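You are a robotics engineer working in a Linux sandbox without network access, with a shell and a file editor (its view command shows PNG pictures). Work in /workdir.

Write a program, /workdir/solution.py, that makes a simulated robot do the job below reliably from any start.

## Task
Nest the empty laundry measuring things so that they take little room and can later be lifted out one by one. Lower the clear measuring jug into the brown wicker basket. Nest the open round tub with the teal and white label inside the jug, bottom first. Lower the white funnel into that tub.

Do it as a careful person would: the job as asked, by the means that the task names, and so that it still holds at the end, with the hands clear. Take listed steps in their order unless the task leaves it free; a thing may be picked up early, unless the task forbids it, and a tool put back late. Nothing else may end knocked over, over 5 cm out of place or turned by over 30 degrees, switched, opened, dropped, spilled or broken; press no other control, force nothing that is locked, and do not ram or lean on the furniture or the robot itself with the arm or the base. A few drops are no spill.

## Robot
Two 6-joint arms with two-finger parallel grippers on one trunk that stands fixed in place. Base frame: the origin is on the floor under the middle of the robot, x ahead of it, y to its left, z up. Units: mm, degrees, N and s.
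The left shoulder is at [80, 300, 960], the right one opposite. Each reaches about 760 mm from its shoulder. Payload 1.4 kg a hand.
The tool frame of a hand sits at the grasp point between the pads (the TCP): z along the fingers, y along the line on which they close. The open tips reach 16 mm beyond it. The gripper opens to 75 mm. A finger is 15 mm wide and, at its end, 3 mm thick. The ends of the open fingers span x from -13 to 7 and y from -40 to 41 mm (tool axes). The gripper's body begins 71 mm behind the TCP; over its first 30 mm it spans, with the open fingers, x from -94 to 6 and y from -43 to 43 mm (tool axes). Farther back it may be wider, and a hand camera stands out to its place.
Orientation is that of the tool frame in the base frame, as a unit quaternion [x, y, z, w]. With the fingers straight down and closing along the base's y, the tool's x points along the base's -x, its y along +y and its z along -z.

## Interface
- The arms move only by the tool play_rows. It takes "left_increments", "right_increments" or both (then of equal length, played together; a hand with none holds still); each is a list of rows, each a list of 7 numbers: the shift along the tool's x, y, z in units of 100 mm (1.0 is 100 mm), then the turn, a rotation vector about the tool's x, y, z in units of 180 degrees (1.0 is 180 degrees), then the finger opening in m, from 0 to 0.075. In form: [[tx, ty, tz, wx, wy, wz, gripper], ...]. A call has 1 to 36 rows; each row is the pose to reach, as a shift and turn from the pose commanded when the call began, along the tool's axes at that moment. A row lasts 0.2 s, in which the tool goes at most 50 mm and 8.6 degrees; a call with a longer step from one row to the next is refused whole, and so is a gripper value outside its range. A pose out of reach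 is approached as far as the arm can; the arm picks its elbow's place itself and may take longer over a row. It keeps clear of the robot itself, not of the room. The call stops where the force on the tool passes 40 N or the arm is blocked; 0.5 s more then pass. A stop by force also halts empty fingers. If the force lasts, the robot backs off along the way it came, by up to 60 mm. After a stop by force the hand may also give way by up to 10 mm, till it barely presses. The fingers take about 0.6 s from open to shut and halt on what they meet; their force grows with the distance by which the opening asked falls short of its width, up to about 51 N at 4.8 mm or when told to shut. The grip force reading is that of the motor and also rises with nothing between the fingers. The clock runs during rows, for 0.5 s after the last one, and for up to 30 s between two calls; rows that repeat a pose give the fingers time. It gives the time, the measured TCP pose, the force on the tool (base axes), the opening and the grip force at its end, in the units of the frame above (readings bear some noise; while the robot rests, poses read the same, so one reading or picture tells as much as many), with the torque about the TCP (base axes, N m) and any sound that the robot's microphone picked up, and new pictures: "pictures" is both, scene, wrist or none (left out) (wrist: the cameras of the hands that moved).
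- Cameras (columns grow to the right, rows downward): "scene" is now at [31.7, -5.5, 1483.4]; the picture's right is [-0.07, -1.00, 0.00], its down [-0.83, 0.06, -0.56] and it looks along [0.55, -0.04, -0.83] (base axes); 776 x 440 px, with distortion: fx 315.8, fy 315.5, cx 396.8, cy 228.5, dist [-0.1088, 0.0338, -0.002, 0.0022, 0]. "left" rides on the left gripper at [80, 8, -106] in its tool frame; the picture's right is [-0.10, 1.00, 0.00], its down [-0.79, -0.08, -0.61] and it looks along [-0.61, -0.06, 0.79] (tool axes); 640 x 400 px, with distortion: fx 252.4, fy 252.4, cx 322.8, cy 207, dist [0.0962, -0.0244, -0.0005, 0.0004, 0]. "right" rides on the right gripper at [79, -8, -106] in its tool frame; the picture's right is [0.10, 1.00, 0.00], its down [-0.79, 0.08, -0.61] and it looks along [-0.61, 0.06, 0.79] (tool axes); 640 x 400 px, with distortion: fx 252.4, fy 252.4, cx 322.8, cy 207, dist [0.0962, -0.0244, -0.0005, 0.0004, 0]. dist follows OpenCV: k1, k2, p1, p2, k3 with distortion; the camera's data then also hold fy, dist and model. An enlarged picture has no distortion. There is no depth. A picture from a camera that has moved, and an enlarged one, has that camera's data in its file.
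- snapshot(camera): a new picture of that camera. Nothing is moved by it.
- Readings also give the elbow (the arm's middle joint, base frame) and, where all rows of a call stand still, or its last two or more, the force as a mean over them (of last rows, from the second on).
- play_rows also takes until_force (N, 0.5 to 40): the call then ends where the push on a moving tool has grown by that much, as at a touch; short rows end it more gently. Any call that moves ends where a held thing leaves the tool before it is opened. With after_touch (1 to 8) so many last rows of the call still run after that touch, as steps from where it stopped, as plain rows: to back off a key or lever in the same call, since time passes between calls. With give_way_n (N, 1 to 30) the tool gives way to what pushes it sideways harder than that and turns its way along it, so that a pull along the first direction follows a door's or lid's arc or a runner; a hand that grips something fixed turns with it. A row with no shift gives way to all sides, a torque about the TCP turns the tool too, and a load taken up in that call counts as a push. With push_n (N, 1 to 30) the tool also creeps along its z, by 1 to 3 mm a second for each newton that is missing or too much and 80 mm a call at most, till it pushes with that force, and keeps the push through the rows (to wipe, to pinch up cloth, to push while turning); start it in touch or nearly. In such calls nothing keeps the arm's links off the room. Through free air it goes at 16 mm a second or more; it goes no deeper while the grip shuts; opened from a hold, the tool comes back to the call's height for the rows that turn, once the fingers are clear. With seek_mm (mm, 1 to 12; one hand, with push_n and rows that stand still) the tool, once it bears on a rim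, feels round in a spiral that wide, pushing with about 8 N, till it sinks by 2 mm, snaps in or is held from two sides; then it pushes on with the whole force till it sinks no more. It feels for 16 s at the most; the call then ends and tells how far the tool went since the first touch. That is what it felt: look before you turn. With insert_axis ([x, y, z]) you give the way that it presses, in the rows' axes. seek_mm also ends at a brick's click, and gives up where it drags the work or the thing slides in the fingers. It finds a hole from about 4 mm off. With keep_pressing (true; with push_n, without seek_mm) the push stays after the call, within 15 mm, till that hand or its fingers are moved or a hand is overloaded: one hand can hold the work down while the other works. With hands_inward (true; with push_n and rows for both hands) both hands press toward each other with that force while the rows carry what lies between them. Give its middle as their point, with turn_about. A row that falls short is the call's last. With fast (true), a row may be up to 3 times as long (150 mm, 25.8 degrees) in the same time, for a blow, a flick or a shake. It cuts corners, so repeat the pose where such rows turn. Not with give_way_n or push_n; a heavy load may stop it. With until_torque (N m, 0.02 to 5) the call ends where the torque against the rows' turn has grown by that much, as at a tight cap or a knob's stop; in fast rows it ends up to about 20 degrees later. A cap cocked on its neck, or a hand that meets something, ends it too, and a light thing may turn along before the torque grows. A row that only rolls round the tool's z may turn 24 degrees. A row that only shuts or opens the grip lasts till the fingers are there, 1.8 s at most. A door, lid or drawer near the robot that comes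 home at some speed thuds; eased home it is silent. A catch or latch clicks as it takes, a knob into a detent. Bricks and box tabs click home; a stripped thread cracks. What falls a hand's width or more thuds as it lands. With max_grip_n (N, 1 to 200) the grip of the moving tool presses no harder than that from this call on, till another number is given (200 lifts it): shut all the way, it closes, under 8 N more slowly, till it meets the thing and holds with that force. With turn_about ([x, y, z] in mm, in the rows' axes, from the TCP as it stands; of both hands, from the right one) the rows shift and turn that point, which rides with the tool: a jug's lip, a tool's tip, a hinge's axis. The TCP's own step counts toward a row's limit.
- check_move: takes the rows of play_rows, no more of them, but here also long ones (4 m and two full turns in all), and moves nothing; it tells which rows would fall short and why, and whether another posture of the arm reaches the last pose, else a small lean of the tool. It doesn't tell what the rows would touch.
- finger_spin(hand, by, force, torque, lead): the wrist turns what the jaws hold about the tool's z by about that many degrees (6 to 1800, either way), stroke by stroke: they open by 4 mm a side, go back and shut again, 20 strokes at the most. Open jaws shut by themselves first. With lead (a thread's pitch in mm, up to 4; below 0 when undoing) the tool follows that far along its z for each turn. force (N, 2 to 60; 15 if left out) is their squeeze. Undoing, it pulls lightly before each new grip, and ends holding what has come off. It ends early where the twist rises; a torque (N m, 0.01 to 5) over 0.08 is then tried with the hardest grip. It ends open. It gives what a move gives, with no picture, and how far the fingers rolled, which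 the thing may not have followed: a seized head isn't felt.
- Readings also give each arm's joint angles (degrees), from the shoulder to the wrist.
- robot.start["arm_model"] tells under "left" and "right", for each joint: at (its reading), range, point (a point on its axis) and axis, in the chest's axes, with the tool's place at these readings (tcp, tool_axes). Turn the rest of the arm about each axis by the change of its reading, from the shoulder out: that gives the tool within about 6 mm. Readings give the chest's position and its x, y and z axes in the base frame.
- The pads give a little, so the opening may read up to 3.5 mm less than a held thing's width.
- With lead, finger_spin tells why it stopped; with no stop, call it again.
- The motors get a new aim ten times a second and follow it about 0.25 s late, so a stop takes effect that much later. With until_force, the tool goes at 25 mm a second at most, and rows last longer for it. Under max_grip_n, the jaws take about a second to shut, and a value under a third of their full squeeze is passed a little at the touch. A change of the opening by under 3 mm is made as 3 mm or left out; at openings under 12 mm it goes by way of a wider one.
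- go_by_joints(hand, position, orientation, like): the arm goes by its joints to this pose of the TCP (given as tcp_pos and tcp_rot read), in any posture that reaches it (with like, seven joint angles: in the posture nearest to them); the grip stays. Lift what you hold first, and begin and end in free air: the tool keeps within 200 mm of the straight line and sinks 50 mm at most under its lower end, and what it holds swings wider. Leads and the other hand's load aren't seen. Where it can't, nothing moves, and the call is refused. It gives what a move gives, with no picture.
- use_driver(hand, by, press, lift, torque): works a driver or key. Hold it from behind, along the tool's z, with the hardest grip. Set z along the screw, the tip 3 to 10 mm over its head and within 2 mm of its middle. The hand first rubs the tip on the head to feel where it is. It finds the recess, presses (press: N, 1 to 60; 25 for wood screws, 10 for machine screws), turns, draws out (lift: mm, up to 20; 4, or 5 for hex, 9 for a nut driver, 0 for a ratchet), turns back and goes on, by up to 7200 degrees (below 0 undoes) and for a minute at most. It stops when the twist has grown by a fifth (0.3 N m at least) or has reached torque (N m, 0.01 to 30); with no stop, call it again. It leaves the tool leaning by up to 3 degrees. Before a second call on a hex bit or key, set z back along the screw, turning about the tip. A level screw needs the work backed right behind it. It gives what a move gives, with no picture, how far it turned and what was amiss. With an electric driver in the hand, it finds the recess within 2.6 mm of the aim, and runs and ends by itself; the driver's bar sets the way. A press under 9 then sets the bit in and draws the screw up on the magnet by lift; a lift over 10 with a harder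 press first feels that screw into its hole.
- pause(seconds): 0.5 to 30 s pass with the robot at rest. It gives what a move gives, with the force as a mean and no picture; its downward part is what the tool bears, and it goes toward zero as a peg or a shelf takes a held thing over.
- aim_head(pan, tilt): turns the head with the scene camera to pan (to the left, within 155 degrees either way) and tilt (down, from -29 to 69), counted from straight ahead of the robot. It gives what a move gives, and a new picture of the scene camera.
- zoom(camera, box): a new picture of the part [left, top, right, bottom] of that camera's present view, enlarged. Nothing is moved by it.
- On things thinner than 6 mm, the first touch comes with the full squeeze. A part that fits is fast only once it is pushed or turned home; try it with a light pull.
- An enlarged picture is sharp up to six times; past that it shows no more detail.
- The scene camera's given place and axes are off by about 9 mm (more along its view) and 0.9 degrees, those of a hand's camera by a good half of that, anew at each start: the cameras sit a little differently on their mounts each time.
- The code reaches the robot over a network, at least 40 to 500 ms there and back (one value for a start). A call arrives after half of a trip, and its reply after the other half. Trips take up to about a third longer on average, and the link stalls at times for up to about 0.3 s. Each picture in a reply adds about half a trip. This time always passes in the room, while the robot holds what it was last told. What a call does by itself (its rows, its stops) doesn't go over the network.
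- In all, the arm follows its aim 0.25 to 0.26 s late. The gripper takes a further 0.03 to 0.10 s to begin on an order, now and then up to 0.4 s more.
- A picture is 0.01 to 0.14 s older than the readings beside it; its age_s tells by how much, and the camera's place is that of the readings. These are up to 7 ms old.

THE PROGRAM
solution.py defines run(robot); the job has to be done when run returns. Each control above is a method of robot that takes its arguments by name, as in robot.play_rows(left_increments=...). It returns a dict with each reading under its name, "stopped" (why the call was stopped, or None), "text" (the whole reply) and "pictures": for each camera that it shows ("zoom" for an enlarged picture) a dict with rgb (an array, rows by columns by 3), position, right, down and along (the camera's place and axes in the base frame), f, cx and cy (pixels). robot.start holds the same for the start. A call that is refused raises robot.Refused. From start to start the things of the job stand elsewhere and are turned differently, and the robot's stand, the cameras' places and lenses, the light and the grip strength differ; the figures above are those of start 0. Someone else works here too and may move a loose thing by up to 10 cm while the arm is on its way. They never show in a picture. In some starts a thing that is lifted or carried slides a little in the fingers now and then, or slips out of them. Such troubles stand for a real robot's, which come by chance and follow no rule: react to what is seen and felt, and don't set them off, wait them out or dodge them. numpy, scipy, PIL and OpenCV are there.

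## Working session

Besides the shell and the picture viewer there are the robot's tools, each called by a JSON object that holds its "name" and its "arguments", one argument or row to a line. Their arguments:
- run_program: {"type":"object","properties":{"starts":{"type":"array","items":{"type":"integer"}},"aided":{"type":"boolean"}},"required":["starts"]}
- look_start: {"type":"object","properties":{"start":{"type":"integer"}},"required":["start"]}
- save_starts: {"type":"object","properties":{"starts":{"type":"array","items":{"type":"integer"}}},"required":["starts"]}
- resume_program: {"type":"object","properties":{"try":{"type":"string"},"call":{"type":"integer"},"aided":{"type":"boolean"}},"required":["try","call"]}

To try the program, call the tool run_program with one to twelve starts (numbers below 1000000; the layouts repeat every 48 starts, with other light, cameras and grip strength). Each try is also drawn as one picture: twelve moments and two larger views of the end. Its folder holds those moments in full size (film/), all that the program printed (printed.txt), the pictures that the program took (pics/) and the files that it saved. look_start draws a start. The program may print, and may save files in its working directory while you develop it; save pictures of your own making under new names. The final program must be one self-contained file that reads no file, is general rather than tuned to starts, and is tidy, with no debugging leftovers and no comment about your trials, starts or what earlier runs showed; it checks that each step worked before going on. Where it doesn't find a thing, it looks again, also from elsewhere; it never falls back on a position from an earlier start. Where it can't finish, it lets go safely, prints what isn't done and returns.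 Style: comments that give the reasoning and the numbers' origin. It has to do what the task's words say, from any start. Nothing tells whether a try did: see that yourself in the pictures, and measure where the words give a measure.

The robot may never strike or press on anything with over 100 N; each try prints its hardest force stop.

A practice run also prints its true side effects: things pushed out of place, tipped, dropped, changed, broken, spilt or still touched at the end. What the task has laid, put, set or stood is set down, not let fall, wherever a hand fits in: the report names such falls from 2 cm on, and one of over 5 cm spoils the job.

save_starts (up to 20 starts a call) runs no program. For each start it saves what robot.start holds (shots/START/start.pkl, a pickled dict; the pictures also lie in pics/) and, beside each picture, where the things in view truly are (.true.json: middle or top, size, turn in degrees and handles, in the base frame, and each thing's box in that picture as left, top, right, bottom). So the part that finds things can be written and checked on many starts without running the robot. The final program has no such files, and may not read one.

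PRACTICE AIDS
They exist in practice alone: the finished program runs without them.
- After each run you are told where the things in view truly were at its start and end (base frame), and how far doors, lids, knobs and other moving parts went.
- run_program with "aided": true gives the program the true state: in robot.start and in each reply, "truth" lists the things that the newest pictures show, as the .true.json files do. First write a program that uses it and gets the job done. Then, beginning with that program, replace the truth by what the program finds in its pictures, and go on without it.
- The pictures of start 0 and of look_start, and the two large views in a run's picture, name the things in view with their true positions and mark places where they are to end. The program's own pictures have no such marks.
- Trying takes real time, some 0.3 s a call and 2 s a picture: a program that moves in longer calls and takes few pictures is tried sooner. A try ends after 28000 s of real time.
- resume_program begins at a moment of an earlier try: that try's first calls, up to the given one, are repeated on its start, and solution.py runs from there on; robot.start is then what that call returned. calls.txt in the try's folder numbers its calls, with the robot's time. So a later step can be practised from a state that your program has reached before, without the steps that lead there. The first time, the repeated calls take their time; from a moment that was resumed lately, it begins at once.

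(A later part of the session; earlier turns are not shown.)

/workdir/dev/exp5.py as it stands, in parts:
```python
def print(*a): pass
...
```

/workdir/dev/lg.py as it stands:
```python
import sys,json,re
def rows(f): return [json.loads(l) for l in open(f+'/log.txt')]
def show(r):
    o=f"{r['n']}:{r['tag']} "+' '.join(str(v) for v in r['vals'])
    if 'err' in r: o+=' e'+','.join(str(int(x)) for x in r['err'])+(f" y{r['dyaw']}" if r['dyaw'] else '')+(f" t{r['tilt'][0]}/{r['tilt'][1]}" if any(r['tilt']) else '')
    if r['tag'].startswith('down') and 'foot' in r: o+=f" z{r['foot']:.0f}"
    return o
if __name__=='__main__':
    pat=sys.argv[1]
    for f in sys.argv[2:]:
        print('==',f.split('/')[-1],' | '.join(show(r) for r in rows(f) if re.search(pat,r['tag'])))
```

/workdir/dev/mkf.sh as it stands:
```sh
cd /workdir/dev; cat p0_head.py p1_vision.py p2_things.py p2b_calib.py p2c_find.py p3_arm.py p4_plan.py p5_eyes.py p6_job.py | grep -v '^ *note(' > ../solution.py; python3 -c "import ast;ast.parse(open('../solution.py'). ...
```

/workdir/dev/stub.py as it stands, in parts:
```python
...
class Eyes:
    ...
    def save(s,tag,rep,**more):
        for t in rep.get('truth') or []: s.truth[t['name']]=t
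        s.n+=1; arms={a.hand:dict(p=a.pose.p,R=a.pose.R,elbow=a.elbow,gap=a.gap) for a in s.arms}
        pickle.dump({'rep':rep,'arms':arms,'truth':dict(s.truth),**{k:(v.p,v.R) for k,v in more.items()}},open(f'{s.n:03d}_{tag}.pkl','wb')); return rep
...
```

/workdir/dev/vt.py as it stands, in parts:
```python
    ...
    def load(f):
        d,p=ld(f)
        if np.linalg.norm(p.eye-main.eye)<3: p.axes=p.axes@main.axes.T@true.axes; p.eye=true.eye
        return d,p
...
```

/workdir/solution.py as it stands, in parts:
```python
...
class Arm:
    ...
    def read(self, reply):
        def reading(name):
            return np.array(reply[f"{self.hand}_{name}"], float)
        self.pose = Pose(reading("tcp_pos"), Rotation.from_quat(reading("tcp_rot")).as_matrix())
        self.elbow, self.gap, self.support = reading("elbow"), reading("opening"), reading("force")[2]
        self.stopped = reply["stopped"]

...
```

{"name": "run_program", "arguments": {
  "starts": [258,241,245,250,263,268],
  "aided": true
}}

```text
start 258: the program ran to its end; ended at 247 s after 193 calls; force stops 0; side effects: none; picture: runs/036_start258/film.png
truly, at the start (base frame, mm): measuring jug middle [590.0, -187.0, 822.0], turned -17.0 degrees; wicker basket middle [635.0, 130.0, 815.0], turned -93.0 degrees; empty stain powder tub middle [577.0, 437.0, 813.0], turned 173.0 degrees; funnel middle [569.0, -471.0, 792.0], turned -54.0 degrees
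truly, at the end (base frame, mm): measuring jug middle [635.0, 46.0, 830.0], turned 11.0 degrees; wicker basket middle [635.0, 130.0, 815.0], turned -93.0 degrees; empty stain powder tub middle [622.0, 45.0, 825.0], turned 166.0 degrees; funnel middle [624.0, 34.0, 837.0], turned -69.0 degrees
truly, parts that move: lower floor light rocker turns from -7 (shut) to 7 (open) degrees: 7 at the start, 7 to 7 on the way, 7 at the end; work light rocker turns from -7 (shut) to 7 (open) degrees: 7 at the start, 7 to 7 on the way, 7 at the end; top left built-in cupboard drawer slides from 0 (shut) to 353 (open) mm: 0 at the start, 0 to 0 on the way, 0 at the end; top right built-in cupboard drawer slides from 0 (shut) to 353 (open) mm: 0 at the start, 0 to 0 on the way, 0 at the end

start 241: the program ran to its end; ended at 279 s after 185 calls; force stops 0; side effects: none; picture: runs/036_start241/film.png
truly, at the start (base frame, mm): measuring jug middle [496.0, -316.0, 822.0], turned -84.0 degrees; wicker basket middle [500.0, 50.0, 815.0], turned -90.0 degrees; empty stain powder tub middle [572.0, 372.0, 813.0], turned 179.0 degrees; funnel middle [518.0, -516.0, 792.0], turned 79.0 degrees; top left built-in cupboard drawer middle [559.0, 363.0, 556.0], slid to 0.0 (shut 0.0, open 353.0)
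truly, at the end (base frame, mm): measuring jug middle [505.0, -9.0, 830.0], turned -50.0 degrees; wicker basket middle [500.0, 50.0, 815.0], turned -90.0 degrees; empty stain powder tub middle [496.0, 3.0, 825.0], turned 139.0 degrees; funnel middle [499.0, 13.0, 820.0], turned 71.0 degrees
truly, parts that move: top left built-in cupboard drawer slides from 0 (shut) to 353 (open) mm: 0 at the start, 0 to 0 on the way, 0 at the end; work light rocker turns from -7 (shut) to 7 (open) degrees: 7 at the start, 7 to 7 on the way, 7 at the end; lower floor light rocker turns from -7 (shut) to 7 (open) degrees: 7 at the start, 7 to 7 on the way, 7 at the end; top right built-in cupboard drawer slides from 0 (shut) to 353 (open) mm: 0 at the start, 0 to 0 on the way, 0 at the end

start 245: the program ran to its end; ended at 309 s after 187 calls; force stops 0; side effects: none; picture: runs/036_start245/film.png
truly, at the start (base frame, mm): measuring jug middle [453.0, -284.0, 822.0], turned -90.0 degrees; wicker basket middle [500.0, 0.0, 815.0], turned -90.0 degrees; empty stain powder tub middle [526.0, 416.0, 813.0], turned -85.0 degrees; funnel middle [430.0, -568.0, 792.0], turned -150.0 degrees; top left built-in cupboard drawer middle [559.0, 313.0, 556.0], slid to 0.0 (shut 0.0, open 353.0)
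truly, at the end (base frame, mm): measuring jug middle [492.0, 4.0, 830.0], turned -114.0 degrees; wicker basket middle [500.0, 0.0, 815.0], turned -90.0 degrees; empty stain powder tub middle [499.0, 17.0, 825.0], turned -127.0 degrees; funnel middle [513.0, 22.0, 821.0], turned -6.0 degrees
truly, parts that move: top left built-in cupboard drawer slides from 0 (shut) to 353 (open) mm: 0 at the start, 0 to 0 on the way, 0 at the end; work light rocker turns from -7 (shut) to 7 (open) degrees: 7 at the start, 7 to 7 on the way, 7 at the end; lower floor light rocker turns from -7 (shut) to 7 (open) degrees: 7 at the start, 7 to 7 on the way, 7 at the end; top right built-in cupboard drawer slides from 0 (shut) to 353 (open) mm: 0 at the start, 0 to 0 on the way, 0 at the end

start 250: the program ran to its end; ended at 283 s after 198 calls; force stops 0; side effects: none; picture: runs/036_start250/film.png
truly, at the start (base frame, mm): measuring jug middle [508.0, -282.0, 822.0], turned 165.0 degrees; wicker basket middle [500.0, 50.0, 815.0], turned -90.0 degrees; empty stain powder tub middle [476.0, 365.0, 813.0], turned -118.0 degrees; funnel middle [551.0, -526.0, 792.0], turned 143.0 degrees; top left built-in cupboard drawer middle [559.0, 363.0, 556.0], slid to 0.0 (shut 0.0, open 353.0)
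truly, at the end (base frame, mm): measuring jug middle [479.0, 2.0, 830.0], turned -116.0 degrees; wicker basket middle [500.0, 50.0, 815.0], turned -90.0 degrees; empty stain powder tub middle [486.0, 16.0, 825.0], turned -163.0 degrees; funnel middle [478.0, 7.0, 820.0], turned -121.0 degrees
truly, parts that move: top left built-in cupboard drawer slides from 0 (shut) to 353 (open) mm: 0 at the start, 0 to 0 on the way, 0 at the end; work light rocker turns from -7 (shut) to 7 (open) degrees: 7 at the start, 7 to 7 on the way, 7 at the end; lower floor light rocker turns from -7 (shut) to 7 (open) degrees: 7 at the start, 7 to 7 on the way, 7 at the end; top right built-in cupboard drawer slides from 0 (shut) to 353 (open) mm: 0 at the start, 0 to 0 on the way, 0 at the end
Looking again: the tub is no longer where it was seen.

start 263: the program ran to its end; ended at 231 s after 189 calls; force stops 0; side effects: none; picture: runs/036_start263/film.png
truly, at the start (base frame, mm): measuring jug middle [484.0, -279.0, 822.0], turned 28.0 degrees; wicker basket middle [500.0, 50.0, 815.0], turned -90.0 degrees; empty stain powder tub middle [506.0, 316.0, 813.0], turned 54.0 degrees; funnel middle [576.0, -480.0, 792.0], turned 95.0 degrees; top left built-in cupboard drawer middle [559.0, 363.0, 556.0], slid to 0.0 (shut 0.0, open 353.0)
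truly, at the end (base frame, mm): measuring jug middle [490.0, 22.0, 830.0], turned 47.0 degrees; wicker basket middle [500.0, 50.0, 815.0], turned -90.0 degrees; empty stain powder tub middle [480.0, 11.0, 825.0], turned 26.0 degrees; funnel middle [484.0, 23.0, 820.0], turned 92.0 degrees
truly, parts that move: top left built-in cupboard drawer slides from 0 (shut) to 353 (open) mm: 0 at the start, 0 to 0 on the way, 0 at the end; work light rocker turns from -7 (shut) to 7 (open) degrees: 7 at the start, 7 to 7 on the way, 7 at the end; top right built-in cupboard drawer slides from 0 (shut) to 353 (open) mm: 0 at the start, 0 to 0 on the way, 0 at the end

start 268: the program ran to its end; ended at 274 s after 194 calls; force stops 0; side effects: none; picture: runs/036_start268/film.png
truly, at the start (base frame, mm): measuring jug middle [532.0, -380.0, 822.0], turned -141.0 degrees; wicker basket middle [550.0, 0.0, 815.0], turned -90.0 degrees; empty stain powder tub middle [606.0, 273.0, 813.0], turned -127.0 degrees; funnel middle [574.0, -553.0, 792.0], turned 46.0 degrees; top left built-in cupboard drawer middle [609.0, 313.0, 556.0], slid to 0.0 (shut 0.0, open 353.0)
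truly, at the end (base frame, mm): measuring jug middle [535.0, -19.0, 830.0], turned -107.0 degrees; wicker basket middle [550.0, 0.0, 815.0], turned -90.0 degrees; empty stain powder tub middle [541.0, -5.0, 825.0], turned -133.0 degrees; funnel middle [545.0, 7.0, 821.0], turned 89.0 degrees
truly, parts that move: top left built-in cupboard drawer slides from 0 (shut) to 353 (open) mm: 0 at the start, 0 to 0 on the way, 0 at the end; work light rocker turns from -7 (shut) to 7 (open) degrees: 7 at the start, 7 to 7 on the way, 7 at the end; lower floor light rocker turns from -7 (shut) to 7 (open) degrees: 7 at the start, 7 to 7 on the way, 7 at the end; top right built-in cupboard drawer slides from 0 (shut) to 353 (open) mm: 0 at the start, 0 to 0 on the way, 0 at the end
```

```bash
cd /workdir/dev; python3 lg.py 'funnel|plan|hole' ../runs/036_start258 | cut -c1-260; python3 an.py ../runs/036_* | cut -c1-220; cat t27.py
```

```text
== 036_start258 10:counter funnel 0.82 e-1,-1,1 y1 | 11:plan right 57.95 8.72 13.65 -81.11 25.94 | 21:counter funnel 0.83 e-1,-1,1 y1 | 21:plan left 52.35 1.01 22.06 | 30:hole 0.31 | 30:loose funnel 0.12 e44,588,8 y161 | 33:counter funnel 0.83 e-1,-1,1 y1 | 33
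036_start241 15:down jug 12.6 -31.55 -41.35 17.18 12.76 e-7,14,10 y12 t0/2 z757
036_start250 22:SETBACK the tub is no longer where it was seen
along here n6 0.25..0.31; along there n6 0.67..0.82; basket true n25 0.98..0.99; counter funnel true n19 0.79..0.86; counter jug true n6 0.59..0.78; counter tub true n13 0.77..0.89; down funnel fall n6 -2..42; down funne
from t8 import *
from multiprocessing import Pool
L=[p for p in map(layout,range(30)) if p]
def scene(seed):
    g=np.random.default_rng(seed); base=L[seed%len(L)]; d=np.r_[g.uniform(-15,15,2),0]
    P={k:Pose.upright(p.p+d+np.r_[g.uniform(-20,20,2),0]*(k is not BASKET),p.yaw+g.uniform(-8,8) if k is BASKET else g.uniform(0,360)) for k,p in base.items()}
    m=min((JugMove(A(h),P) for h in ROOTS),key=lambda m:m.cost); held=m.grip.inverse()*P[JUG]; e=m.end_at(held,*m.numbers)[0]
    P[JUG]=(e*held).shifted(level(heading_of(e))*g.uniform(0,1)*(180-m.grip.tilt-25)*1.2); P[TUB]=Pose.upright(P[JUG].p+4*UP,0)
    return {k.name:(p.p,p.R) for k,p in P.items()}
def one(a):
    S,sw,pm=a; P={KIND[k]:Pose(*v) for k,v in S.items()}
    FunnelMove.grips=(-sw,sw),(-1,1),(12,pm)
    m=FunnelMove(A('right'),P); e=m.end_at(m.grip.inverse()*P[FUNNEL],*m.numbers)[0]
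    return m.numbers[2],m.margin,180-m.grip.tilt,180-e.tilt,across(P[TUB].p-m.root),abs(wrap(P[FUNNEL].yaw-bearing(P[FUNNEL].p-m.root)))
if __name__=='__main__':
  with Pool(2) as p:
    if not os.path.exists('scenes.pkl'): pickle.dump(p.map(scene,range(168)),open('scenes.pkl','wb'))
    SS=pickle.load(open('scenes.pkl','rb'))
    for sw,pm in eval(sys.argv[1]):
        R=np.array(p.map(one,[(S,sw,pm) for S in SS])); print(sw,pm,'drop>30,38,42:',[(R[:,0]>t).sum() for t in (30,38,42)],'margin<0',(R[:,1]<0).sum())
        print(' mean drop by tab angle (cols 0-45-90-135-180) and distance (rows <520,<600,>600):',[[round(R[(R[:,4]>a)&(R[:,4]<b)&(R[:,5]>=c)&(R[:,5]<c+45),0].mean()) for c in (0,45,90,135)] for a,b in ((0,520),(520,600),(600,900))])
```

View /workdir/runs/036_start258/film.png

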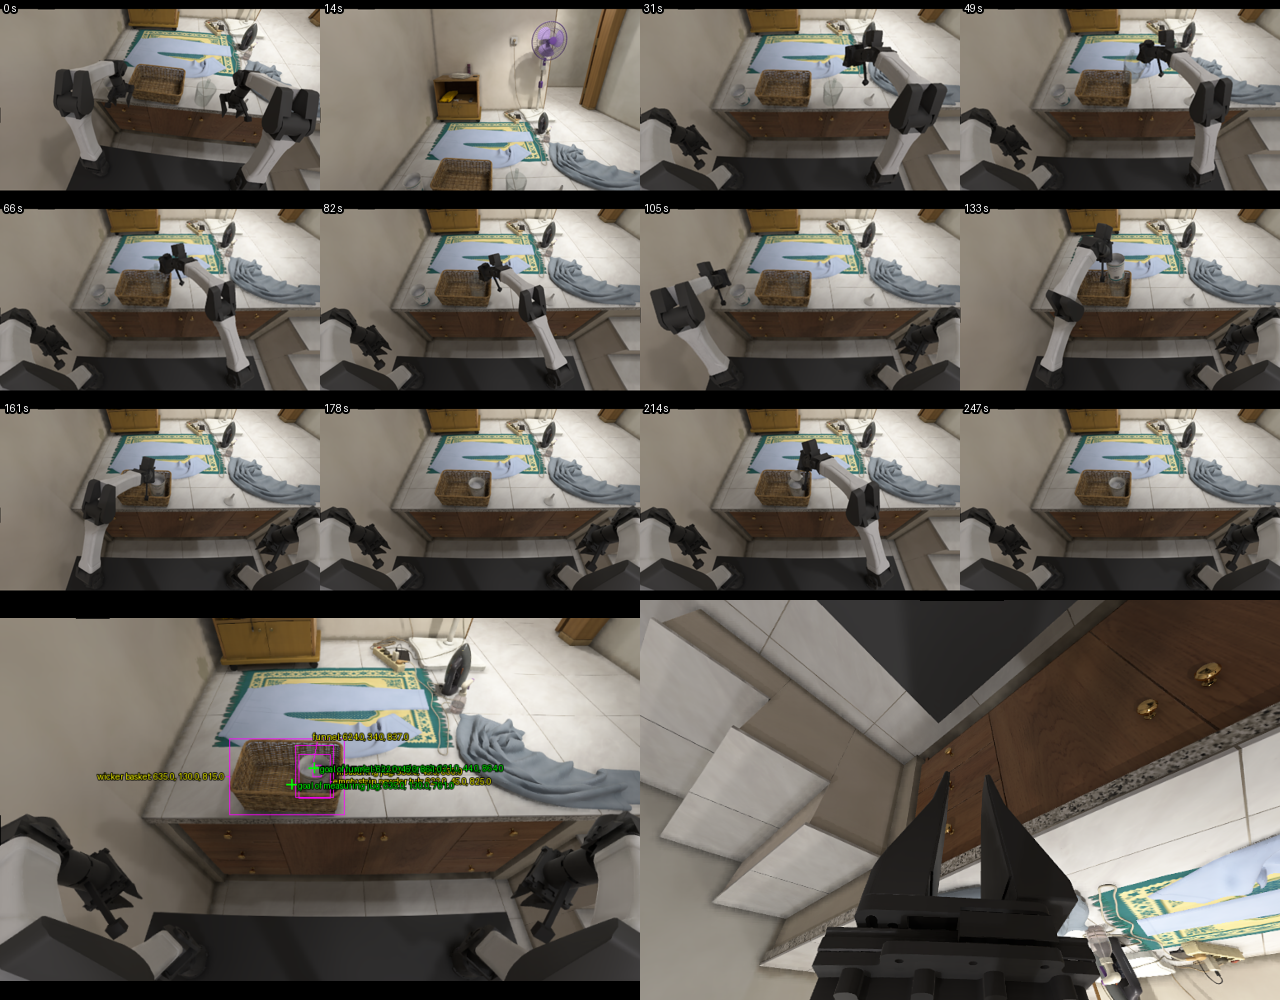

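```bash
cd /workdir/dev; python3 lg.py 'funnel|plan|hole' ../runs/036_start258 | tr '|' '\n' | cut -c1-260; python3 an.py ../runs/036_* | tail -1; cat lg.py; ls ../runs/036_start258 | tail -30
```

```text
== 036_start258 10:counter funnel 0.82 e-1,-1,1 y1 
 11:plan right 57.95 8.72 13.65 -81.11 25.94 
 21:counter funnel 0.83 e-1,-1,1 y1 
 21:plan left 52.35 1.01 22.06 
 30:hole 0.31 
 30:loose funnel 0.12 e44,588,8 y161 
 33:counter funnel 0.83 e-1,-1,1 y1 
 33:plan right 48.67 2.71 -29.32 2.69 41.08 
 34:unmoved funnel 0.88 e-1,-1,1 y1 
 35:expected funnel 0.0 e-3,11,6 y3 t27/23 
 35:held funnel 0.72 e0,-2,-1 y1 t24/23 
 37:over funnel 0.0 e-2,0,-1 t26/25 
 38:down funnel 0.67 -29.32 2.69 41.08 41.79 e-1,-3,-4 t22/21 z806 
 40:hole 0.78
along here n6 0.25..0.31; along there n6 0.67..0.82; basket true n25 0.98..0.99; counter funnel true n19 0.79..0.86; counter jug true n6 0.59..0.78; counter tub true n13 0.77..0.89; down funnel fall n6 -2..42; down funnel short n6 -11.35..0.67; down jug fall n6 -5..1; down jug short n6 -2.6..12.6; down tub fall n6 22..31; down tub short n6 -2.2..5.9; gap cup n10 4.5..7; gap funnel n8 10.1..16.2; held funnel n7 0.45..0.77; held funnel err n7 2.2..4.2; held tub n6 0.84..0.92; held tub err n6 2.8..7.3; hole False n6 0.31..0.35; hole True n6 0.76..0.9; loose funnel false n6 0.12..0.26; nested jug false n10 0.11..0.35; nested jug true n15 0.27..0.72; nested tub false n13 0.11..0.42; nested tub true n12 0.75..0.87; over funnel err n6 1..6; over jug err n6 2.8..15.3; over tub err n6 1.4..7.6; unmoved basket true n6 0.99..1; unmoved funnel true n6 0.85..0.97; unmoved jug true n12 0.9..1.02; unmoved tub moved n1 -0.08..-0.08; unmoved tub true n12 0.92..1
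import sys,json,re
def rows(f): return [json.loads(l) for l in open(f+'/log.txt')]
def show(r):
    o=f"{r['n']}:{r['tag']} "+' '.join(str(v) for v in r['vals'])
    if 'err' in r: o+=' e'+','.join(str(int(x)) for x in r['err'])+(f" y{r['dyaw']}" if r['dyaw'] else '')+(f" t{r['tilt'][0]}/{r['tilt'][1]}" if any(r['tilt']) else '')
    if r['tag'].startswith('down') and 'foot' in r: o+=f" z{r['foot']:.0f}"
    return o
if __name__=='__main__':
    pat=sys.argv[1]
    for f in sys.argv[2:]:
        print('==',f.split('/')[-1],' | '.join(show(r) for r in rows(f) if re.search(pat,r['tag'])))
019_zoom.pkl
020_zoom.pkl
021_zoom.pkl
022_zoom.pkl
023_zoom.pkl
024_zoom.pkl
025_snapshot.pkl
026_snapshot.pkl
027_snapshot.pkl
028_zoom.pkl
029_aim_head.pkl
030_zoom.pkl
031_zoom.pkl
032_zoom.pkl
033_zoom.pkl
034_zoom.pkl
035_zoom.pkl
036_zoom.pkl
037_snapshot.pkl
038_snapshot.pkl
039_aim_head.pkl
040_zoom.pkl
calls.txt
film
film.png
log.txt
moves.txt
pics
printed.txt
solution.py
```

```bash
cd /workdir/dev; python3 lg.py 'down funnel' ../runs/03[3456]_* | cut -c1-200; cat hook.py
```

```text
== 033_start106 38:down funnel -1.45 -17.02 -0.74 38.07 e0,-3,-5 y1 t23/24 z804
== 033_start123 38:down funnel 0.67 -28.75 3.14 28.77 e2,-4,-3 t22/21 z792
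== 033_start124 38:down funnel 2.98 40.46 0.53 34.45 e-1,0,0 t22/20 z802
== 033_start147 
== 033_start53 38:down funnel -11.83 -29.71 -0.94 42.37 e2,-4,-3 y3 t22/23 z795
== 033_start54 38:down funnel 0.77 0.01 -3.76 8.31 e1,-1,-2 y2 t21/22 z772
== 033_start59 38:down funnel 3.0 49.25 2.1 29.33 e-3,-1,2 y1 t22/21 z793
== 033_start71 38:down funnel -8.99 57.89 7.19 26.43 e-2,-3,2 t23/23 z774
== 033_start96 46:down funnel 8.85 49.94 9.97 16.33 e-1,-4,1 y1 t24/24 z782
== 034_start193 39:down funnel 3.25 48.04 -9.09 41.64 e-3,3,-1 y-1 t24/22 z803
== 034_start194 38:down funnel -0.44 5.54 4.32 0.08 e0,0,-2 y-1 t21/21 z764
== 034_start196 38:down funnel -8.58 -24.28 -4.23 18.23 e2,-2,-2 y1 t22/22 z772
== 034_start199 45:down funnel -5.32 10.57 -1.0 11.18 e4,-2,-5 y5 t21/21 z773
== 034_start200 38:down funnel 3.24 14.42 1.99 0.0 e1,0,-1 y-1 t21/25 z764
== 034_start201 38:down funnel -6.35 30.14 2.18 15.53 e-1,1,-3 y1 t21/21 z774
== 034_start204 38:down funnel 0.85 27.13 2.86 0.34 e-1,1,-2 y-1 t21/21 z764
== 034_start206 38:down funnel 4.41 0.76 -2.83 0.0 e1,-1,-1 y2 t21/20 z768
== 034_start208 45:down funnel 2.99 -9.13 0.9 8.71 e3,-2,-2 y-1 t21/22 z775
== 034_start209 38:down funnel 3.19 32.57 0.19 9.91 e-1,0,-4 y1 t21/21 z779
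== 034_start210 46:down funnel 0.02 -30.58 0.97 44.0 e-1,-2,-3 y3 t22/21 z809
== 034_start211 38:down funnel -6.66 -31.12 -0.51 44.0 e1,-3,-4 y-1 t22/23 z804
== 035_start195 39:down funnel -3.58 -30.64 7.1 30.68 e0,-3,1 y3 t23/23 z785
== 035_start202 45:down funnel -0.6 20.69 -2.53 27.64 e0,-4,-4 t23/22 z792
== 035_start210 45:down funnel -1.24 -24.0 2.99 44.0 e-1,-3,-4 t22/21 z808
== 035_start211 38:down funnel -8.67 -18.92 -6.1 17.41 e0,-2,-1 y2 t22/22 z769
== 035_start215 46:down funnel -3.02 25.91 8.13 7.72 e0,1,-2 y1 t23/24 z764
== 035_start217 38:down funnel -8.63 24.88 -2.13 22.5 e1,-5,0 t22/21 z775
== 035_start219 46:down funnel -5.24 -8.67 1.03 6.76 e0,-3,-1 y-1 t22/22 z765
== 035_start221 38:down funnel -0.52 20.79 1.81 23.35 e0,-2,-3 y-2 t23/22 z787
== 036_start241 39:down funnel -10.41 -1.47 -2.98 42.0 31.98 e-1,2,-4 t23/23 z797
== 036_start245 38:down funnel -3.05 10.2 -4.29 6.47 2.62 e3,-4,0 y5 t21/23 z763
== 036_start250 45:down funnel -5.53 25.51 -1.38 27.27 22.16 e1,-3,-5 t23/22 z789
== 036_start258 38:down funnel 0.67 -29.32 2.69 41.08 41.79 e-1,-3,-4 t22/21 z806
== 036_start263 38:down funnel -11.35 14.21 5.87 14.88 3.6 e0,0,-1 t23/22 z765
== 036_start268 38:down funnel -1.24 28.63 4.49 2.04 0.24 e-3,3,-2 y1 t22/23 z762


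# ---- dev hook
import pickle, json
LOG=open('log.txt','w'); MOVES=open('moves.txt','w')
NAME={JUG:'measuring jug',TUB:'empty stain powder tub',FUNNEL:'funnel',BASKET:'wicker basket'}
class Spy:
    def __init__(s,r): s.r=r; s.start=r.start; s.truth={}; s.n=0; s.arms=[]; s.t=0
    def __getattr__(s,name):
        def call(**kw):
            rep=getattr(s.r,name)(**kw); s.t=rep.get('t',s.t)
            for t in rep.get('truth') or []: s.truth[t['name']]=t
            if rep.get('pictures'):
                s.n+=1; arms={a.hand:dict(p=a.pose.p,R=a.pose.R,elbow=a.elbow,gap=a.gap) for a in s.arms}
                tag='head' if s.n<5 else name
                pickle.dump({'rep':rep,'arms':arms,'truth':dict(s.truth)},open(f'{s.n:03d}_{tag}.pkl','wb'))
            return rep
        return call
_init=Arm.__init__
def init(self,robot,hand): _init(self,robot,hand); SPY.arms.append(self)
Arm.__init__=init
_play=Arm.play
def play(self,rows,*a):
    _play(self,rows,*a)
    print(SPY.t,self.hand[0],len(rows),self.pose.p.round(1),'Fz',self.support,'gap',self.gap,self.stopped,file=MOVES,flush=True)
    if self.stopped: note('STOP',None,self.stopped)
Arm.play=play
def note(tag,pose,*vals,fresh=0):
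    if fresh and SPY.truth: SPY.snapshot(camera='scene')
    row=dict(tag=tag,n=SPY.n,t=SPY.t,vals=[v if isinstance(v,str) else round(float(v),2) for v in vals])
    k=[k for k in NAME if k.name==tag.split()[-1]]
    if pose is not None:
        row['p']=pose.p.tolist(); row['R']=pose.R.tolist()
        if k and NAME[k[0]] in SPY.truth:
            k=k[0]; t=SPY.truth[NAME[k]]
            row['err']=(pose([{JUG:15,FUNNEL:7.5}.get(k,0),0,k.height/2])-t['centre']).round().tolist()
            dy=wrap(pose.yaw-t['yaw']); row['dyaw']=round(float(0 if k is TUB else wrap(2*dy)/2 if k is BASKET else dy)); row['tilt']=[round(float(pose.tilt)),t['tilt']]; row['foot']=t['foot_top_z'][0]
    row['truth']={k.name:[*t['centre'],t['yaw'],t['tilt']] for k in NAME for t in [SPY.truth.get(NAME[k])] if t}
    print(json.dumps(row),file=LOG,flush=True)
_run=run
def run(robot):
    global SPY
    SPY=Spy(robot); _run(SPY); note('END',None)
```

```bash
cd /workdir/dev; python3 - <<'E'
import json,glob
for f in sorted(glob.glob('../runs/03[0-6]_*')):
    try: R=[json.loads(l) for l in open(f+'/log.txt')]
    except: continue
    d=[r for r in R if r['tag']=='down funnel']
    if d and 'funnel' in R[-1]['truth']: print(f[8:], 'foot',round(d[-1].get('foot',0)),'tilt',d[-1].get('tilt'),'end',R[-1]['truth']['funnel'][2],R[-1]['truth']['funnel'][4], 'tub tilt', R[-1]['truth']['tub'][4])
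E
python3 - <<'E'
import pickle
from PIL import Image
d=pickle.load(open('/workdir/runs/036_start258/040_zoom.pkl','rb')); Image.fromarray(d['rep']['pictures']['zoom']['rgb']).save('/tmp/z258.png'); print(d['truth']['funnel'])
E
```

```text
032_start144 foot 777 tilt [24, 27] end 820.0 17 tub tilt 0
032_start157 foot 787 tilt [22, 22] end 820.0 18 tub tilt 0
033_start106 foot 804 tilt [23, 24] end 821.0 19 tub tilt 0
033_start123 foot 792 tilt [22, 21] end 821.0 21 tub tilt 0
033_start124 foot 802 tilt [22, 20] end 821.0 21 tub tilt 0
033_start53 foot 795 tilt [22, 23] end 821.0 19 tub tilt 0
033_start54 foot 772 tilt [21, 22] end 821.0 21 tub tilt 0
033_start59 foot 793 tilt [22, 21] end 821.0 22 tub tilt 0
033_start71 foot 774 tilt [23, 23] end 821.0 21 tub tilt 0
033_start96 foot 782 tilt [24, 24] end 821.0 24 tub tilt 0
034_start193 foot 803 tilt [24, 22] end 821.0 21 tub tilt 0
034_start194 foot 764 tilt [21, 21] end 821.0 19 tub tilt 0
034_start196 foot 772 tilt [22, 22] end 820.0 18 tub tilt 0
034_start199 foot 773 tilt [21, 21] end 821.0 20 tub tilt 0
034_start200 foot 764 tilt [21, 25] end 821.0 19 tub tilt 0
034_start201 foot 774 tilt [21, 21] end 821.0 20 tub tilt 0
034_start204 foot 764 tilt [21, 21] end 820.0 18 tub tilt 0
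034_start206 foot 768 tilt [21, 20] end 821.0 19 tub tilt 0
034_start208 foot 775 tilt [21, 22] end 820.0 17 tub tilt 0
034_start209 foot 779 tilt [21, 21] end 821.0 20 tub tilt 0
034_start210 foot 809 tilt [22, 21] end 820.0 17 tub tilt 0
034_start211 foot 804 tilt [22, 23] end 821.0 19 tub tilt 0
035_start195 foot 785 tilt [23, 23] end 821.0 20 tub tilt 0
035_start202 foot 792 tilt [23, 22] end 820.0 18 tub tilt 0
035_start210 foot 808 tilt [22, 21] end 820.0 18 tub tilt 0
035_start211 foot 769 tilt [22, 22] end 821.0 19 tub tilt 0
035_start215 foot 764 tilt [23, 24] end 821.0 20 tub tilt 0
035_start217 foot 775 tilt [22, 21] end 821.0 19 tub tilt 0
035_start219 foot 765 tilt [22, 22] end 820.0 18 tub tilt 0
035_start221 foot 787 tilt [23, 22] end 820.0 18 tub tilt 0
036_start241 foot 797 tilt [23, 23] end 820.0 17 tub tilt 0
036_start245 foot 763 tilt [21, 23] end 821.0 21 tub tilt 0
036_start250 foot 789 tilt [23, 22] end 820.0 18 tub tilt 0
036_start258 foot 806 tilt [22, 21] end 837.0 16 tub tilt 0
036_start263 foot 765 tilt [23, 22] end 820.0 19 tub tilt 0
036_start268 foot 762 tilt [22, 23] end 821.0 19 tub tilt 0
{'name': 'funnel', 'centre': [624.0, 34.0, 837.0], 'size': [90.0, 75.0, 85.0], 'yaw': -69.0, 'tilt': 16, 'foot_top_z': [782.0, 893.0]}
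```

View /tmp/z258.png

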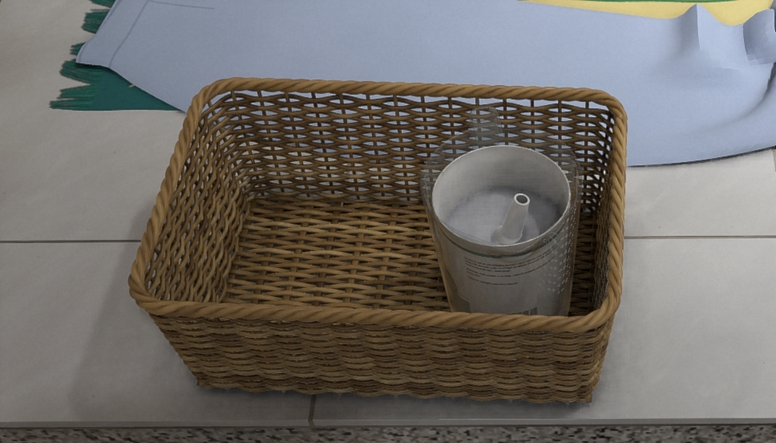

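```bash
cd /workdir; ls runs/036_start258/film; cat start0/pics/000_scene.true.json 2>/dev/null | head -c 1500; ls start0/pics; python3 - <<'E'
from PIL import Image
im=Image.open('/workdir/runs/036_start258/film.png'); im.crop((200,700,560,840)).resize((1440,560),Image.LANCZOS).save('/tmp/g.png')
E
```

```text
00_0s.png
01_14s.png
02_31s.png
03_49s.png
04_66s.png
05_82s.png
06_105s.png
07_133s.png
08_161s.png
09_178s.png
10_214s.png
11_247s.png
000_left.json
000_left.png
000_right.json
000_right.png
000_scene.json
000_scene.png
```

View /workdir/start0/pics/000_scene.png

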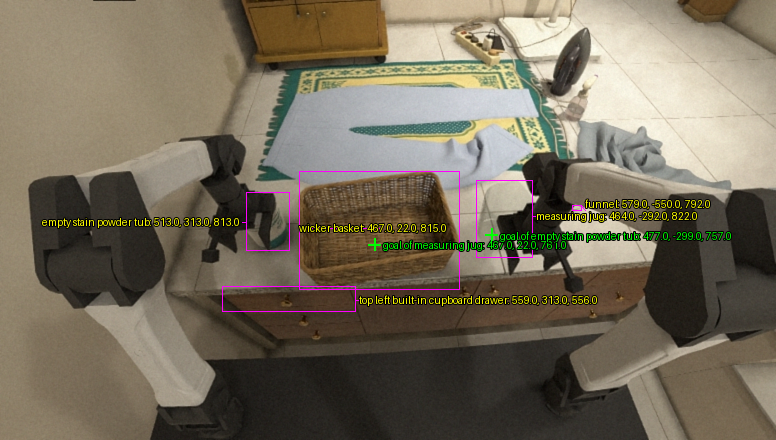

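View /tmp/g.png

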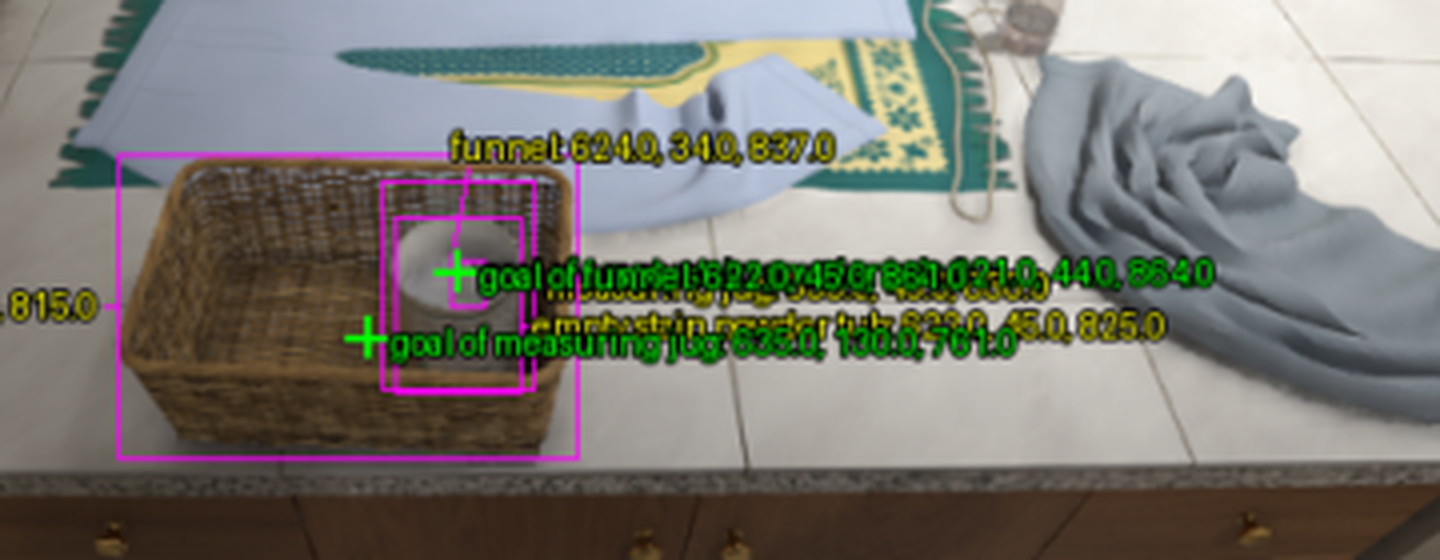

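```bash
cd /workdir/dev; cp ../solution.py good_036.py; sh mkf.sh; wc -l ../solution.py; awk 'length>120{print FNR": "length}' ../solution.py; grep -nE 'note\(|truth|SPY|open\(|pickle|start [0-9]|trial|debug|TODO' ../solution.py; python3 - <<'E'
import ast,re
src=open('/workdir/solution.py').read(); t=ast.parse(src)
names=[n.name for n in ast.walk(t) if isinstance(n,(ast.FunctionDef,ast.ClassDef))]
for n in ast.walk(t):
    if isinstance(n,ast.Name) and isinstance(n.ctx,ast.Store): names.append(n.id)
    if isinstance(n,ast.Attribute) and isinstance(n.ctx,ast.Store): names.append(n.attr)
print('used once:',sorted({n for n in names if len(re.findall(r'\b'+n+r'\b',src))<2}))
# locals stored but never loaded
for f in ast.walk(t):
    if isinstance(f,ast.FunctionDef):
        st={n.id for n in ast.walk(f) if isinstance(n,ast.Name) and isinstance(n.ctx,ast.Store)}|{a.arg for a in f.args.args}
        ld={n.id for n in ast.walk(f) if isinstance(n,ast.Name) and isinstance(n.ctx,ast.Load)}
        u=st-ld-{'_','self'}
        if u: print(f.name,u)
E
```

```text
1250 ../solution.py
used once: ['__call__', '__mul__']
jug_marks {'eye'}
```

{"name": "run_program", "arguments": {
  "starts": [30,31,32,33,34,35,36,37,38,39]
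}}

```text
start 30: the program ran to its end; ended at 234 s after 182 calls; force stops 0; side effects: none; picture: runs/037_start30/film.png
truly, at the start (base frame, mm): measuring jug middle [480.0, -264.0, 822.0], turned 96.0 degrees; wicker basket middle [489.0, 85.0, 815.0], turned -92.0 degrees; empty stain powder tub middle [561.0, 448.0, 813.0], turned -28.0 degrees; funnel middle [466.0, -501.0, 792.0], turned -53.0 degrees; top left built-in cupboard drawer middle [559.0, 363.0, 556.0], slid to 0.0 (shut 0.0, open 353.0)
truly, at the end (base frame, mm): measuring jug middle [492.0, 43.0, 830.0], turned 140.0 degrees; wicker basket middle [489.0, 85.0, 815.0], turned -92.0 degrees; empty stain powder tub middle [505.0, 33.0, 825.0], turned -84.0 degrees; funnel middle [518.0, 35.0, 821.0], turned -6.0 degrees
truly, parts that move: top left built-in cupboard drawer slides from 0 (shut) to 353 (open) mm: 0 at the start, 0 to 0 on the way, 0 at the end; work light rocker turns from -7 (shut) to 7 (open) degrees: 7 at the start, 7 to 7 on the way, 7 at the end; top right built-in cupboard drawer slides from 0 (shut) to 353 (open) mm: 0 at the start, 0 to 0 on the way, 0 at the end

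start 31: the program ran to its end; ended at 228 s after 174 calls; force stops 0; side effects: none; picture: runs/037_start31/film.png
truly, at the start (base frame, mm): measuring jug middle [542.0, -191.0, 822.0], turned -87.0 degrees; wicker basket middle [500.0, 100.0, 815.0], turned -90.0 degrees; empty stain powder tub middle [539.0, 369.0, 813.0], turned 168.0 degrees; funnel middle [528.0, -369.0, 792.0], turned -20.0 degrees; top left built-in cupboard drawer middle [559.0, 413.0, 556.0], slid to 0.0 (shut 0.0, open 353.0)
truly, at the end (base frame, mm): measuring jug middle [521.0, 52.0, 830.0], turned -147.0 degrees; wicker basket middle [500.0, 100.0, 815.0], turned -90.0 degrees; empty stain powder tub middle [535.0, 59.0, 825.0], turned 149.0 degrees; funnel middle [546.0, 64.0, 821.0], turned 18.0 degrees
truly, parts that move: top left built-in cupboard drawer slides from 0 (shut) to 353 (open) mm: 0 at the start, 0 to 0 on the way, 0 at the end; work light rocker turns from -7 (shut) to 7 (open) degrees: 7 at the start, 7 to 7 on the way, 7 at the end

start 32: the program ran to its end; ended at 276 s after 190 calls; force stops 0; side effects: none; picture: runs/037_start32/film.png
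truly, at the start (base frame, mm): measuring jug middle [432.0, -172.0, 822.0], turned -8.0 degrees; wicker basket middle [500.0, 150.0, 815.0], turned -90.0 degrees; empty stain powder tub middle [543.0, 438.0, 813.0], turned -11.0 degrees; funnel middle [480.0, -326.0, 792.0], turned 31.0 degrees; top left built-in cupboard drawer middle [559.0, 463.0, 556.0], slid to 0.0 (shut 0.0, open 353.0)
truly, at the end (base frame, mm): measuring jug middle [514.0, 98.0, 830.0], turned 26.0 degrees; wicker basket middle [500.0, 150.0, 815.0], turned -90.0 degrees; empty stain powder tub middle [503.0, 90.0, 825.0], turned -64.0 degrees; funnel middle [515.0, 94.0, 821.0], turned 10.0 degrees
truly, parts that move: top left built-in cupboard drawer slides from 0 (shut) to 353 (open) mm: 0 at the start, 0 to 0 on the way, 0 at the end; work light rocker turns from -7 (shut) to 7 (open) degrees: 7 at the start, 7 to 7 on the way, 7 at the end
Looking again: the tub is no longer where it was seen.

start 33: the program ran to its end; ended at 243 s after 180 calls; force stops 0; side effects: none; picture: runs/037_start33/film.png
truly, at the start (base frame, mm): measuring jug middle [513.0, -236.0, 822.0], turned 14.0 degrees; wicker basket middle [550.0, 100.0, 815.0], turned -90.0 degrees; empty stain powder tub middle [497.0, 448.0, 813.0], turned -124.0 degrees; funnel middle [581.0, -438.0, 792.0], turned 62.0 degrees; top left built-in cupboard drawer middle [609.0, 413.0, 556.0], slid to 0.0 (shut 0.0, open 353.0)
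truly, at the end (base frame, mm): measuring jug middle [536.0, 55.0, 830.0], turned 48.0 degrees; wicker basket middle [550.0, 100.0, 815.0], turned -90.0 degrees; empty stain powder tub middle [525.0, 43.0, 825.0], turned -152.0 degrees; funnel middle [537.0, 49.0, 821.0], turned 37.0 degrees
truly, parts that move: top left built-in cupboard drawer slides from 0 (shut) to 353 (open) mm: 0 at the start, 0 to 0 on the way, 0 at the end; work light rocker turns from -7 (shut) to 7 (open) degrees: 7 at the start, 7 to 7 on the way, 7 at the end; lower floor light rocker turns from -7 (shut) to 7 (open) degrees: 7 at the start, 7 to 7 on the way, 7 at the end; top right built-in cupboard drawer slides from 0 (shut) to 353 (open) mm: 0 at the start, 0 to 0 on the way, 0 at the end

start 34: the program ran to its end; ended at 256 s after 176 calls; force stops 0; side effects: none; picture: runs/037_start34/film.png
truly, at the start (base frame, mm): measuring jug middle [429.0, -312.0, 822.0], turned -107.0 degrees; wicker basket middle [419.0, 33.0, 815.0], turned 88.0 degrees; empty stain powder tub middle [406.0, 421.0, 813.0], turned -173.0 degrees; funnel middle [477.0, -476.0, 792.0], turned 157.0 degrees; top left built-in cupboard drawer middle [509.0, 313.0, 556.0], slid to 0.0 (shut 0.0, open 353.0)
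truly, at the end (base frame, mm): measuring jug middle [406.0, 12.0, 830.0], turned -107.0 degrees; wicker basket middle [419.0, 33.0, 815.0], turned 88.0 degrees; empty stain powder tub middle [410.0, 27.0, 825.0], turned 131.0 degrees; funnel middle [408.0, 15.0, 821.0], turned -111.0 degrees
truly, parts that move: top left built-in cupboard drawer slides from 0 (shut) to 353 (open) mm: 0 at the start, 0 to 0 on the way, 0 at the end; work light rocker turns from -7 (shut) to 7 (open) degrees: 7 at the start, 7 to 7 on the way, 7 at the end

start 35: the program ran to its end; ended at 283 s after 176 calls; force stops 0; side effects: none; picture: runs/037_start35/film.png
truly, at the start (base frame, mm): measuring jug middle [480.0, -210.0, 822.0], turned 131.0 degrees; wicker basket middle [450.0, 100.0, 815.0], turned -90.0 degrees; empty stain powder tub middle [475.0, 527.0, 813.0], turned 32.0 degrees; funnel middle [439.0, -490.0, 792.0], turned 94.0 degrees; top left built-in cupboard drawer middle [509.0, 413.0, 556.0], slid to 0.0 (shut 0.0, open 353.0)
truly, at the end (base frame, mm): measuring jug middle [439.0, 48.0, 830.0], turned -141.0 degrees; wicker basket middle [450.0, 100.0, 815.0], turned -90.0 degrees; empty stain powder tub middle [450.0, 56.0, 825.0], turned -37.0 degrees; funnel middle [441.0, 48.0, 821.0], turned -132.0 degrees
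truly, parts that move: top left built-in cupboard drawer slides from 0 (shut) to 353 (open) mm: 0 at the start, 0 to 0 on the way, 0 at the end; work light rocker turns from -7 (shut) to 7 (open) degrees: 7 at the start, 7 to 7 on the way, 7 at the end; top right built-in cupboard drawer slides from 0 (shut) to 353 (open) mm: 0 at the start, 0 to 0 on the way, 0 at the end

start 36: the program ran to its end; ended at 265 s after 200 calls; force stops 0; side effects: none; picture: runs/037_start36/film.png
truly, at the start (base frame, mm): measuring jug middle [462.0, -370.0, 822.0], turned -20.0 degrees; wicker basket middle [450.0, 50.0, 815.0], turned -90.0 degrees; empty stain powder tub middle [451.0, 426.0, 813.0], turned -56.0 degrees; funnel middle [456.0, -529.0, 792.0], turned -28.0 degrees; top left built-in cupboard drawer middle [509.0, 363.0, 556.0], slid to 0.0 (shut 0.0, open 353.0); grey trousers middle [544.0, -893.0, 764.0], its own corners (two of the hem, then the upper outer ends) [[322.0, -1160.0, 752.0], [518.0, -1322.0, 756.0], [754.0, -952.0, 756.0], [882.0, -676.0, 757.0]], the middle of its top edge [834.0, -845.0, 752.0], 54% lying open
truly, at the end (base frame, mm): measuring jug middle [455.0, 49.0, 830.0], turned 19.0 degrees; wicker basket middle [450.0, 50.0, 815.0], turned -90.0 degrees; empty stain powder tub middle [443.0, 45.0, 825.0], turned -119.0 degrees; funnel middle [455.0, 50.0, 821.0], turned 23.0 degrees
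truly, parts that move: top left built-in cupboard drawer slides from 0 (shut) to 353 (open) mm: 0 at the start, 0 to 0 on the way, 0 at the end; work light rocker turns from -7 (shut) to 7 (open) degrees: 7 at the start, 7 to 7 on the way, 7 at the end; top right built-in cupboard drawer slides from 0 (shut) to 353 (open) mm: 0 at the start, 0 to 0 on the way, 0 at the end
Looking again: the tub has slipped out of the fingers.

start 37: the simulator could not run this start; take another

start 38: the program ran to its end; ended at 273 s after 194 calls; force stops 0; side effects: none; picture: runs/037_start38/film.png
truly, at the start (base frame, mm): measuring jug middle [558.0, -329.0, 822.0], turned -165.0 degrees; wicker basket middle [550.0, 50.0, 815.0], turned -90.0 degrees; empty stain powder tub middle [581.0, 443.0, 813.0], turned 10.0 degrees; funnel middle [542.0, -540.0, 792.0], turned -5.0 degrees; top left built-in cupboard drawer middle [609.0, 363.0, 556.0], slid to 0.0 (shut 0.0, open 353.0)
truly, at the end (base frame, mm): measuring jug middle [526.0, 12.0, 830.0], turned -120.0 degrees; wicker basket middle [550.0, 50.0, 815.0], turned -90.0 degrees; empty stain powder tub middle [535.0, 24.0, 825.0], turned -29.0 degrees; funnel middle [543.0, 34.0, 821.0], turned 55.0 degrees
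truly, parts that move: top left built-in cupboard drawer slides from 0 (shut) to 353 (open) mm: 0 at the start, 0 to 0 on the way, 0 at the end; work light rocker turns from -7 (shut) to 7 (open) degrees: 7 at the start, 7 to 7 on the way, 7 at the end; top right built-in cupboard drawer slides from 0 (shut) to 353 (open) mm: 0 at the start, 0 to 0 on the way, 0 at the end
Looking again: the jug is no longer where it was seen.

start 39: the program ran to its end; ended at 265 s after 174 calls; force stops 0; side effects: none; picture: runs/037_start39/film.png
truly, at the start (base frame, mm): measuring jug middle [536.0, -311.0, 822.0], turned -14.0 degrees; wicker basket middle [531.0, -23.0, 815.0], turned -98.0 degrees; empty stain powder tub middle [456.0, 324.0, 813.0], turned 85.0 degrees; funnel middle [474.0, -577.0, 792.0], turned 88.0 degrees; top left built-in cupboard drawer middle [609.0, 313.0, 556.0], slid to 0.0 (shut 0.0, open 353.0)
truly, at the end (base frame, mm): measuring jug middle [531.0, 3.0, 830.0], turned 33.0 degrees; wicker basket middle [531.0, -23.0, 815.0], turned -98.0 degrees; empty stain powder tub middle [519.0, -4.0, 825.0], turned 56.0 degrees; funnel middle [510.0, -12.0, 821.0], turned -130.0 degrees
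truly, parts that move: top left built-in cupboard drawer slides from 0 (shut) to 353 (open) mm: 0 at the start, 0 to 0 on the way, 0 at the end; work light rocker turns from -7 (shut) to 7 (open) degrees: 7 at the start, 7 to 7 on the way, 7 at the end; lower floor light rocker turns from -7 (shut) to 7 (open) degrees: 7 at the start, 7 to 7 on the way, 7 at the end; top right built-in cupboard drawer slides from 0 (shut) to 353 (open) mm: 0 at the start, 0 to 0 on the way, 0 at the end
```

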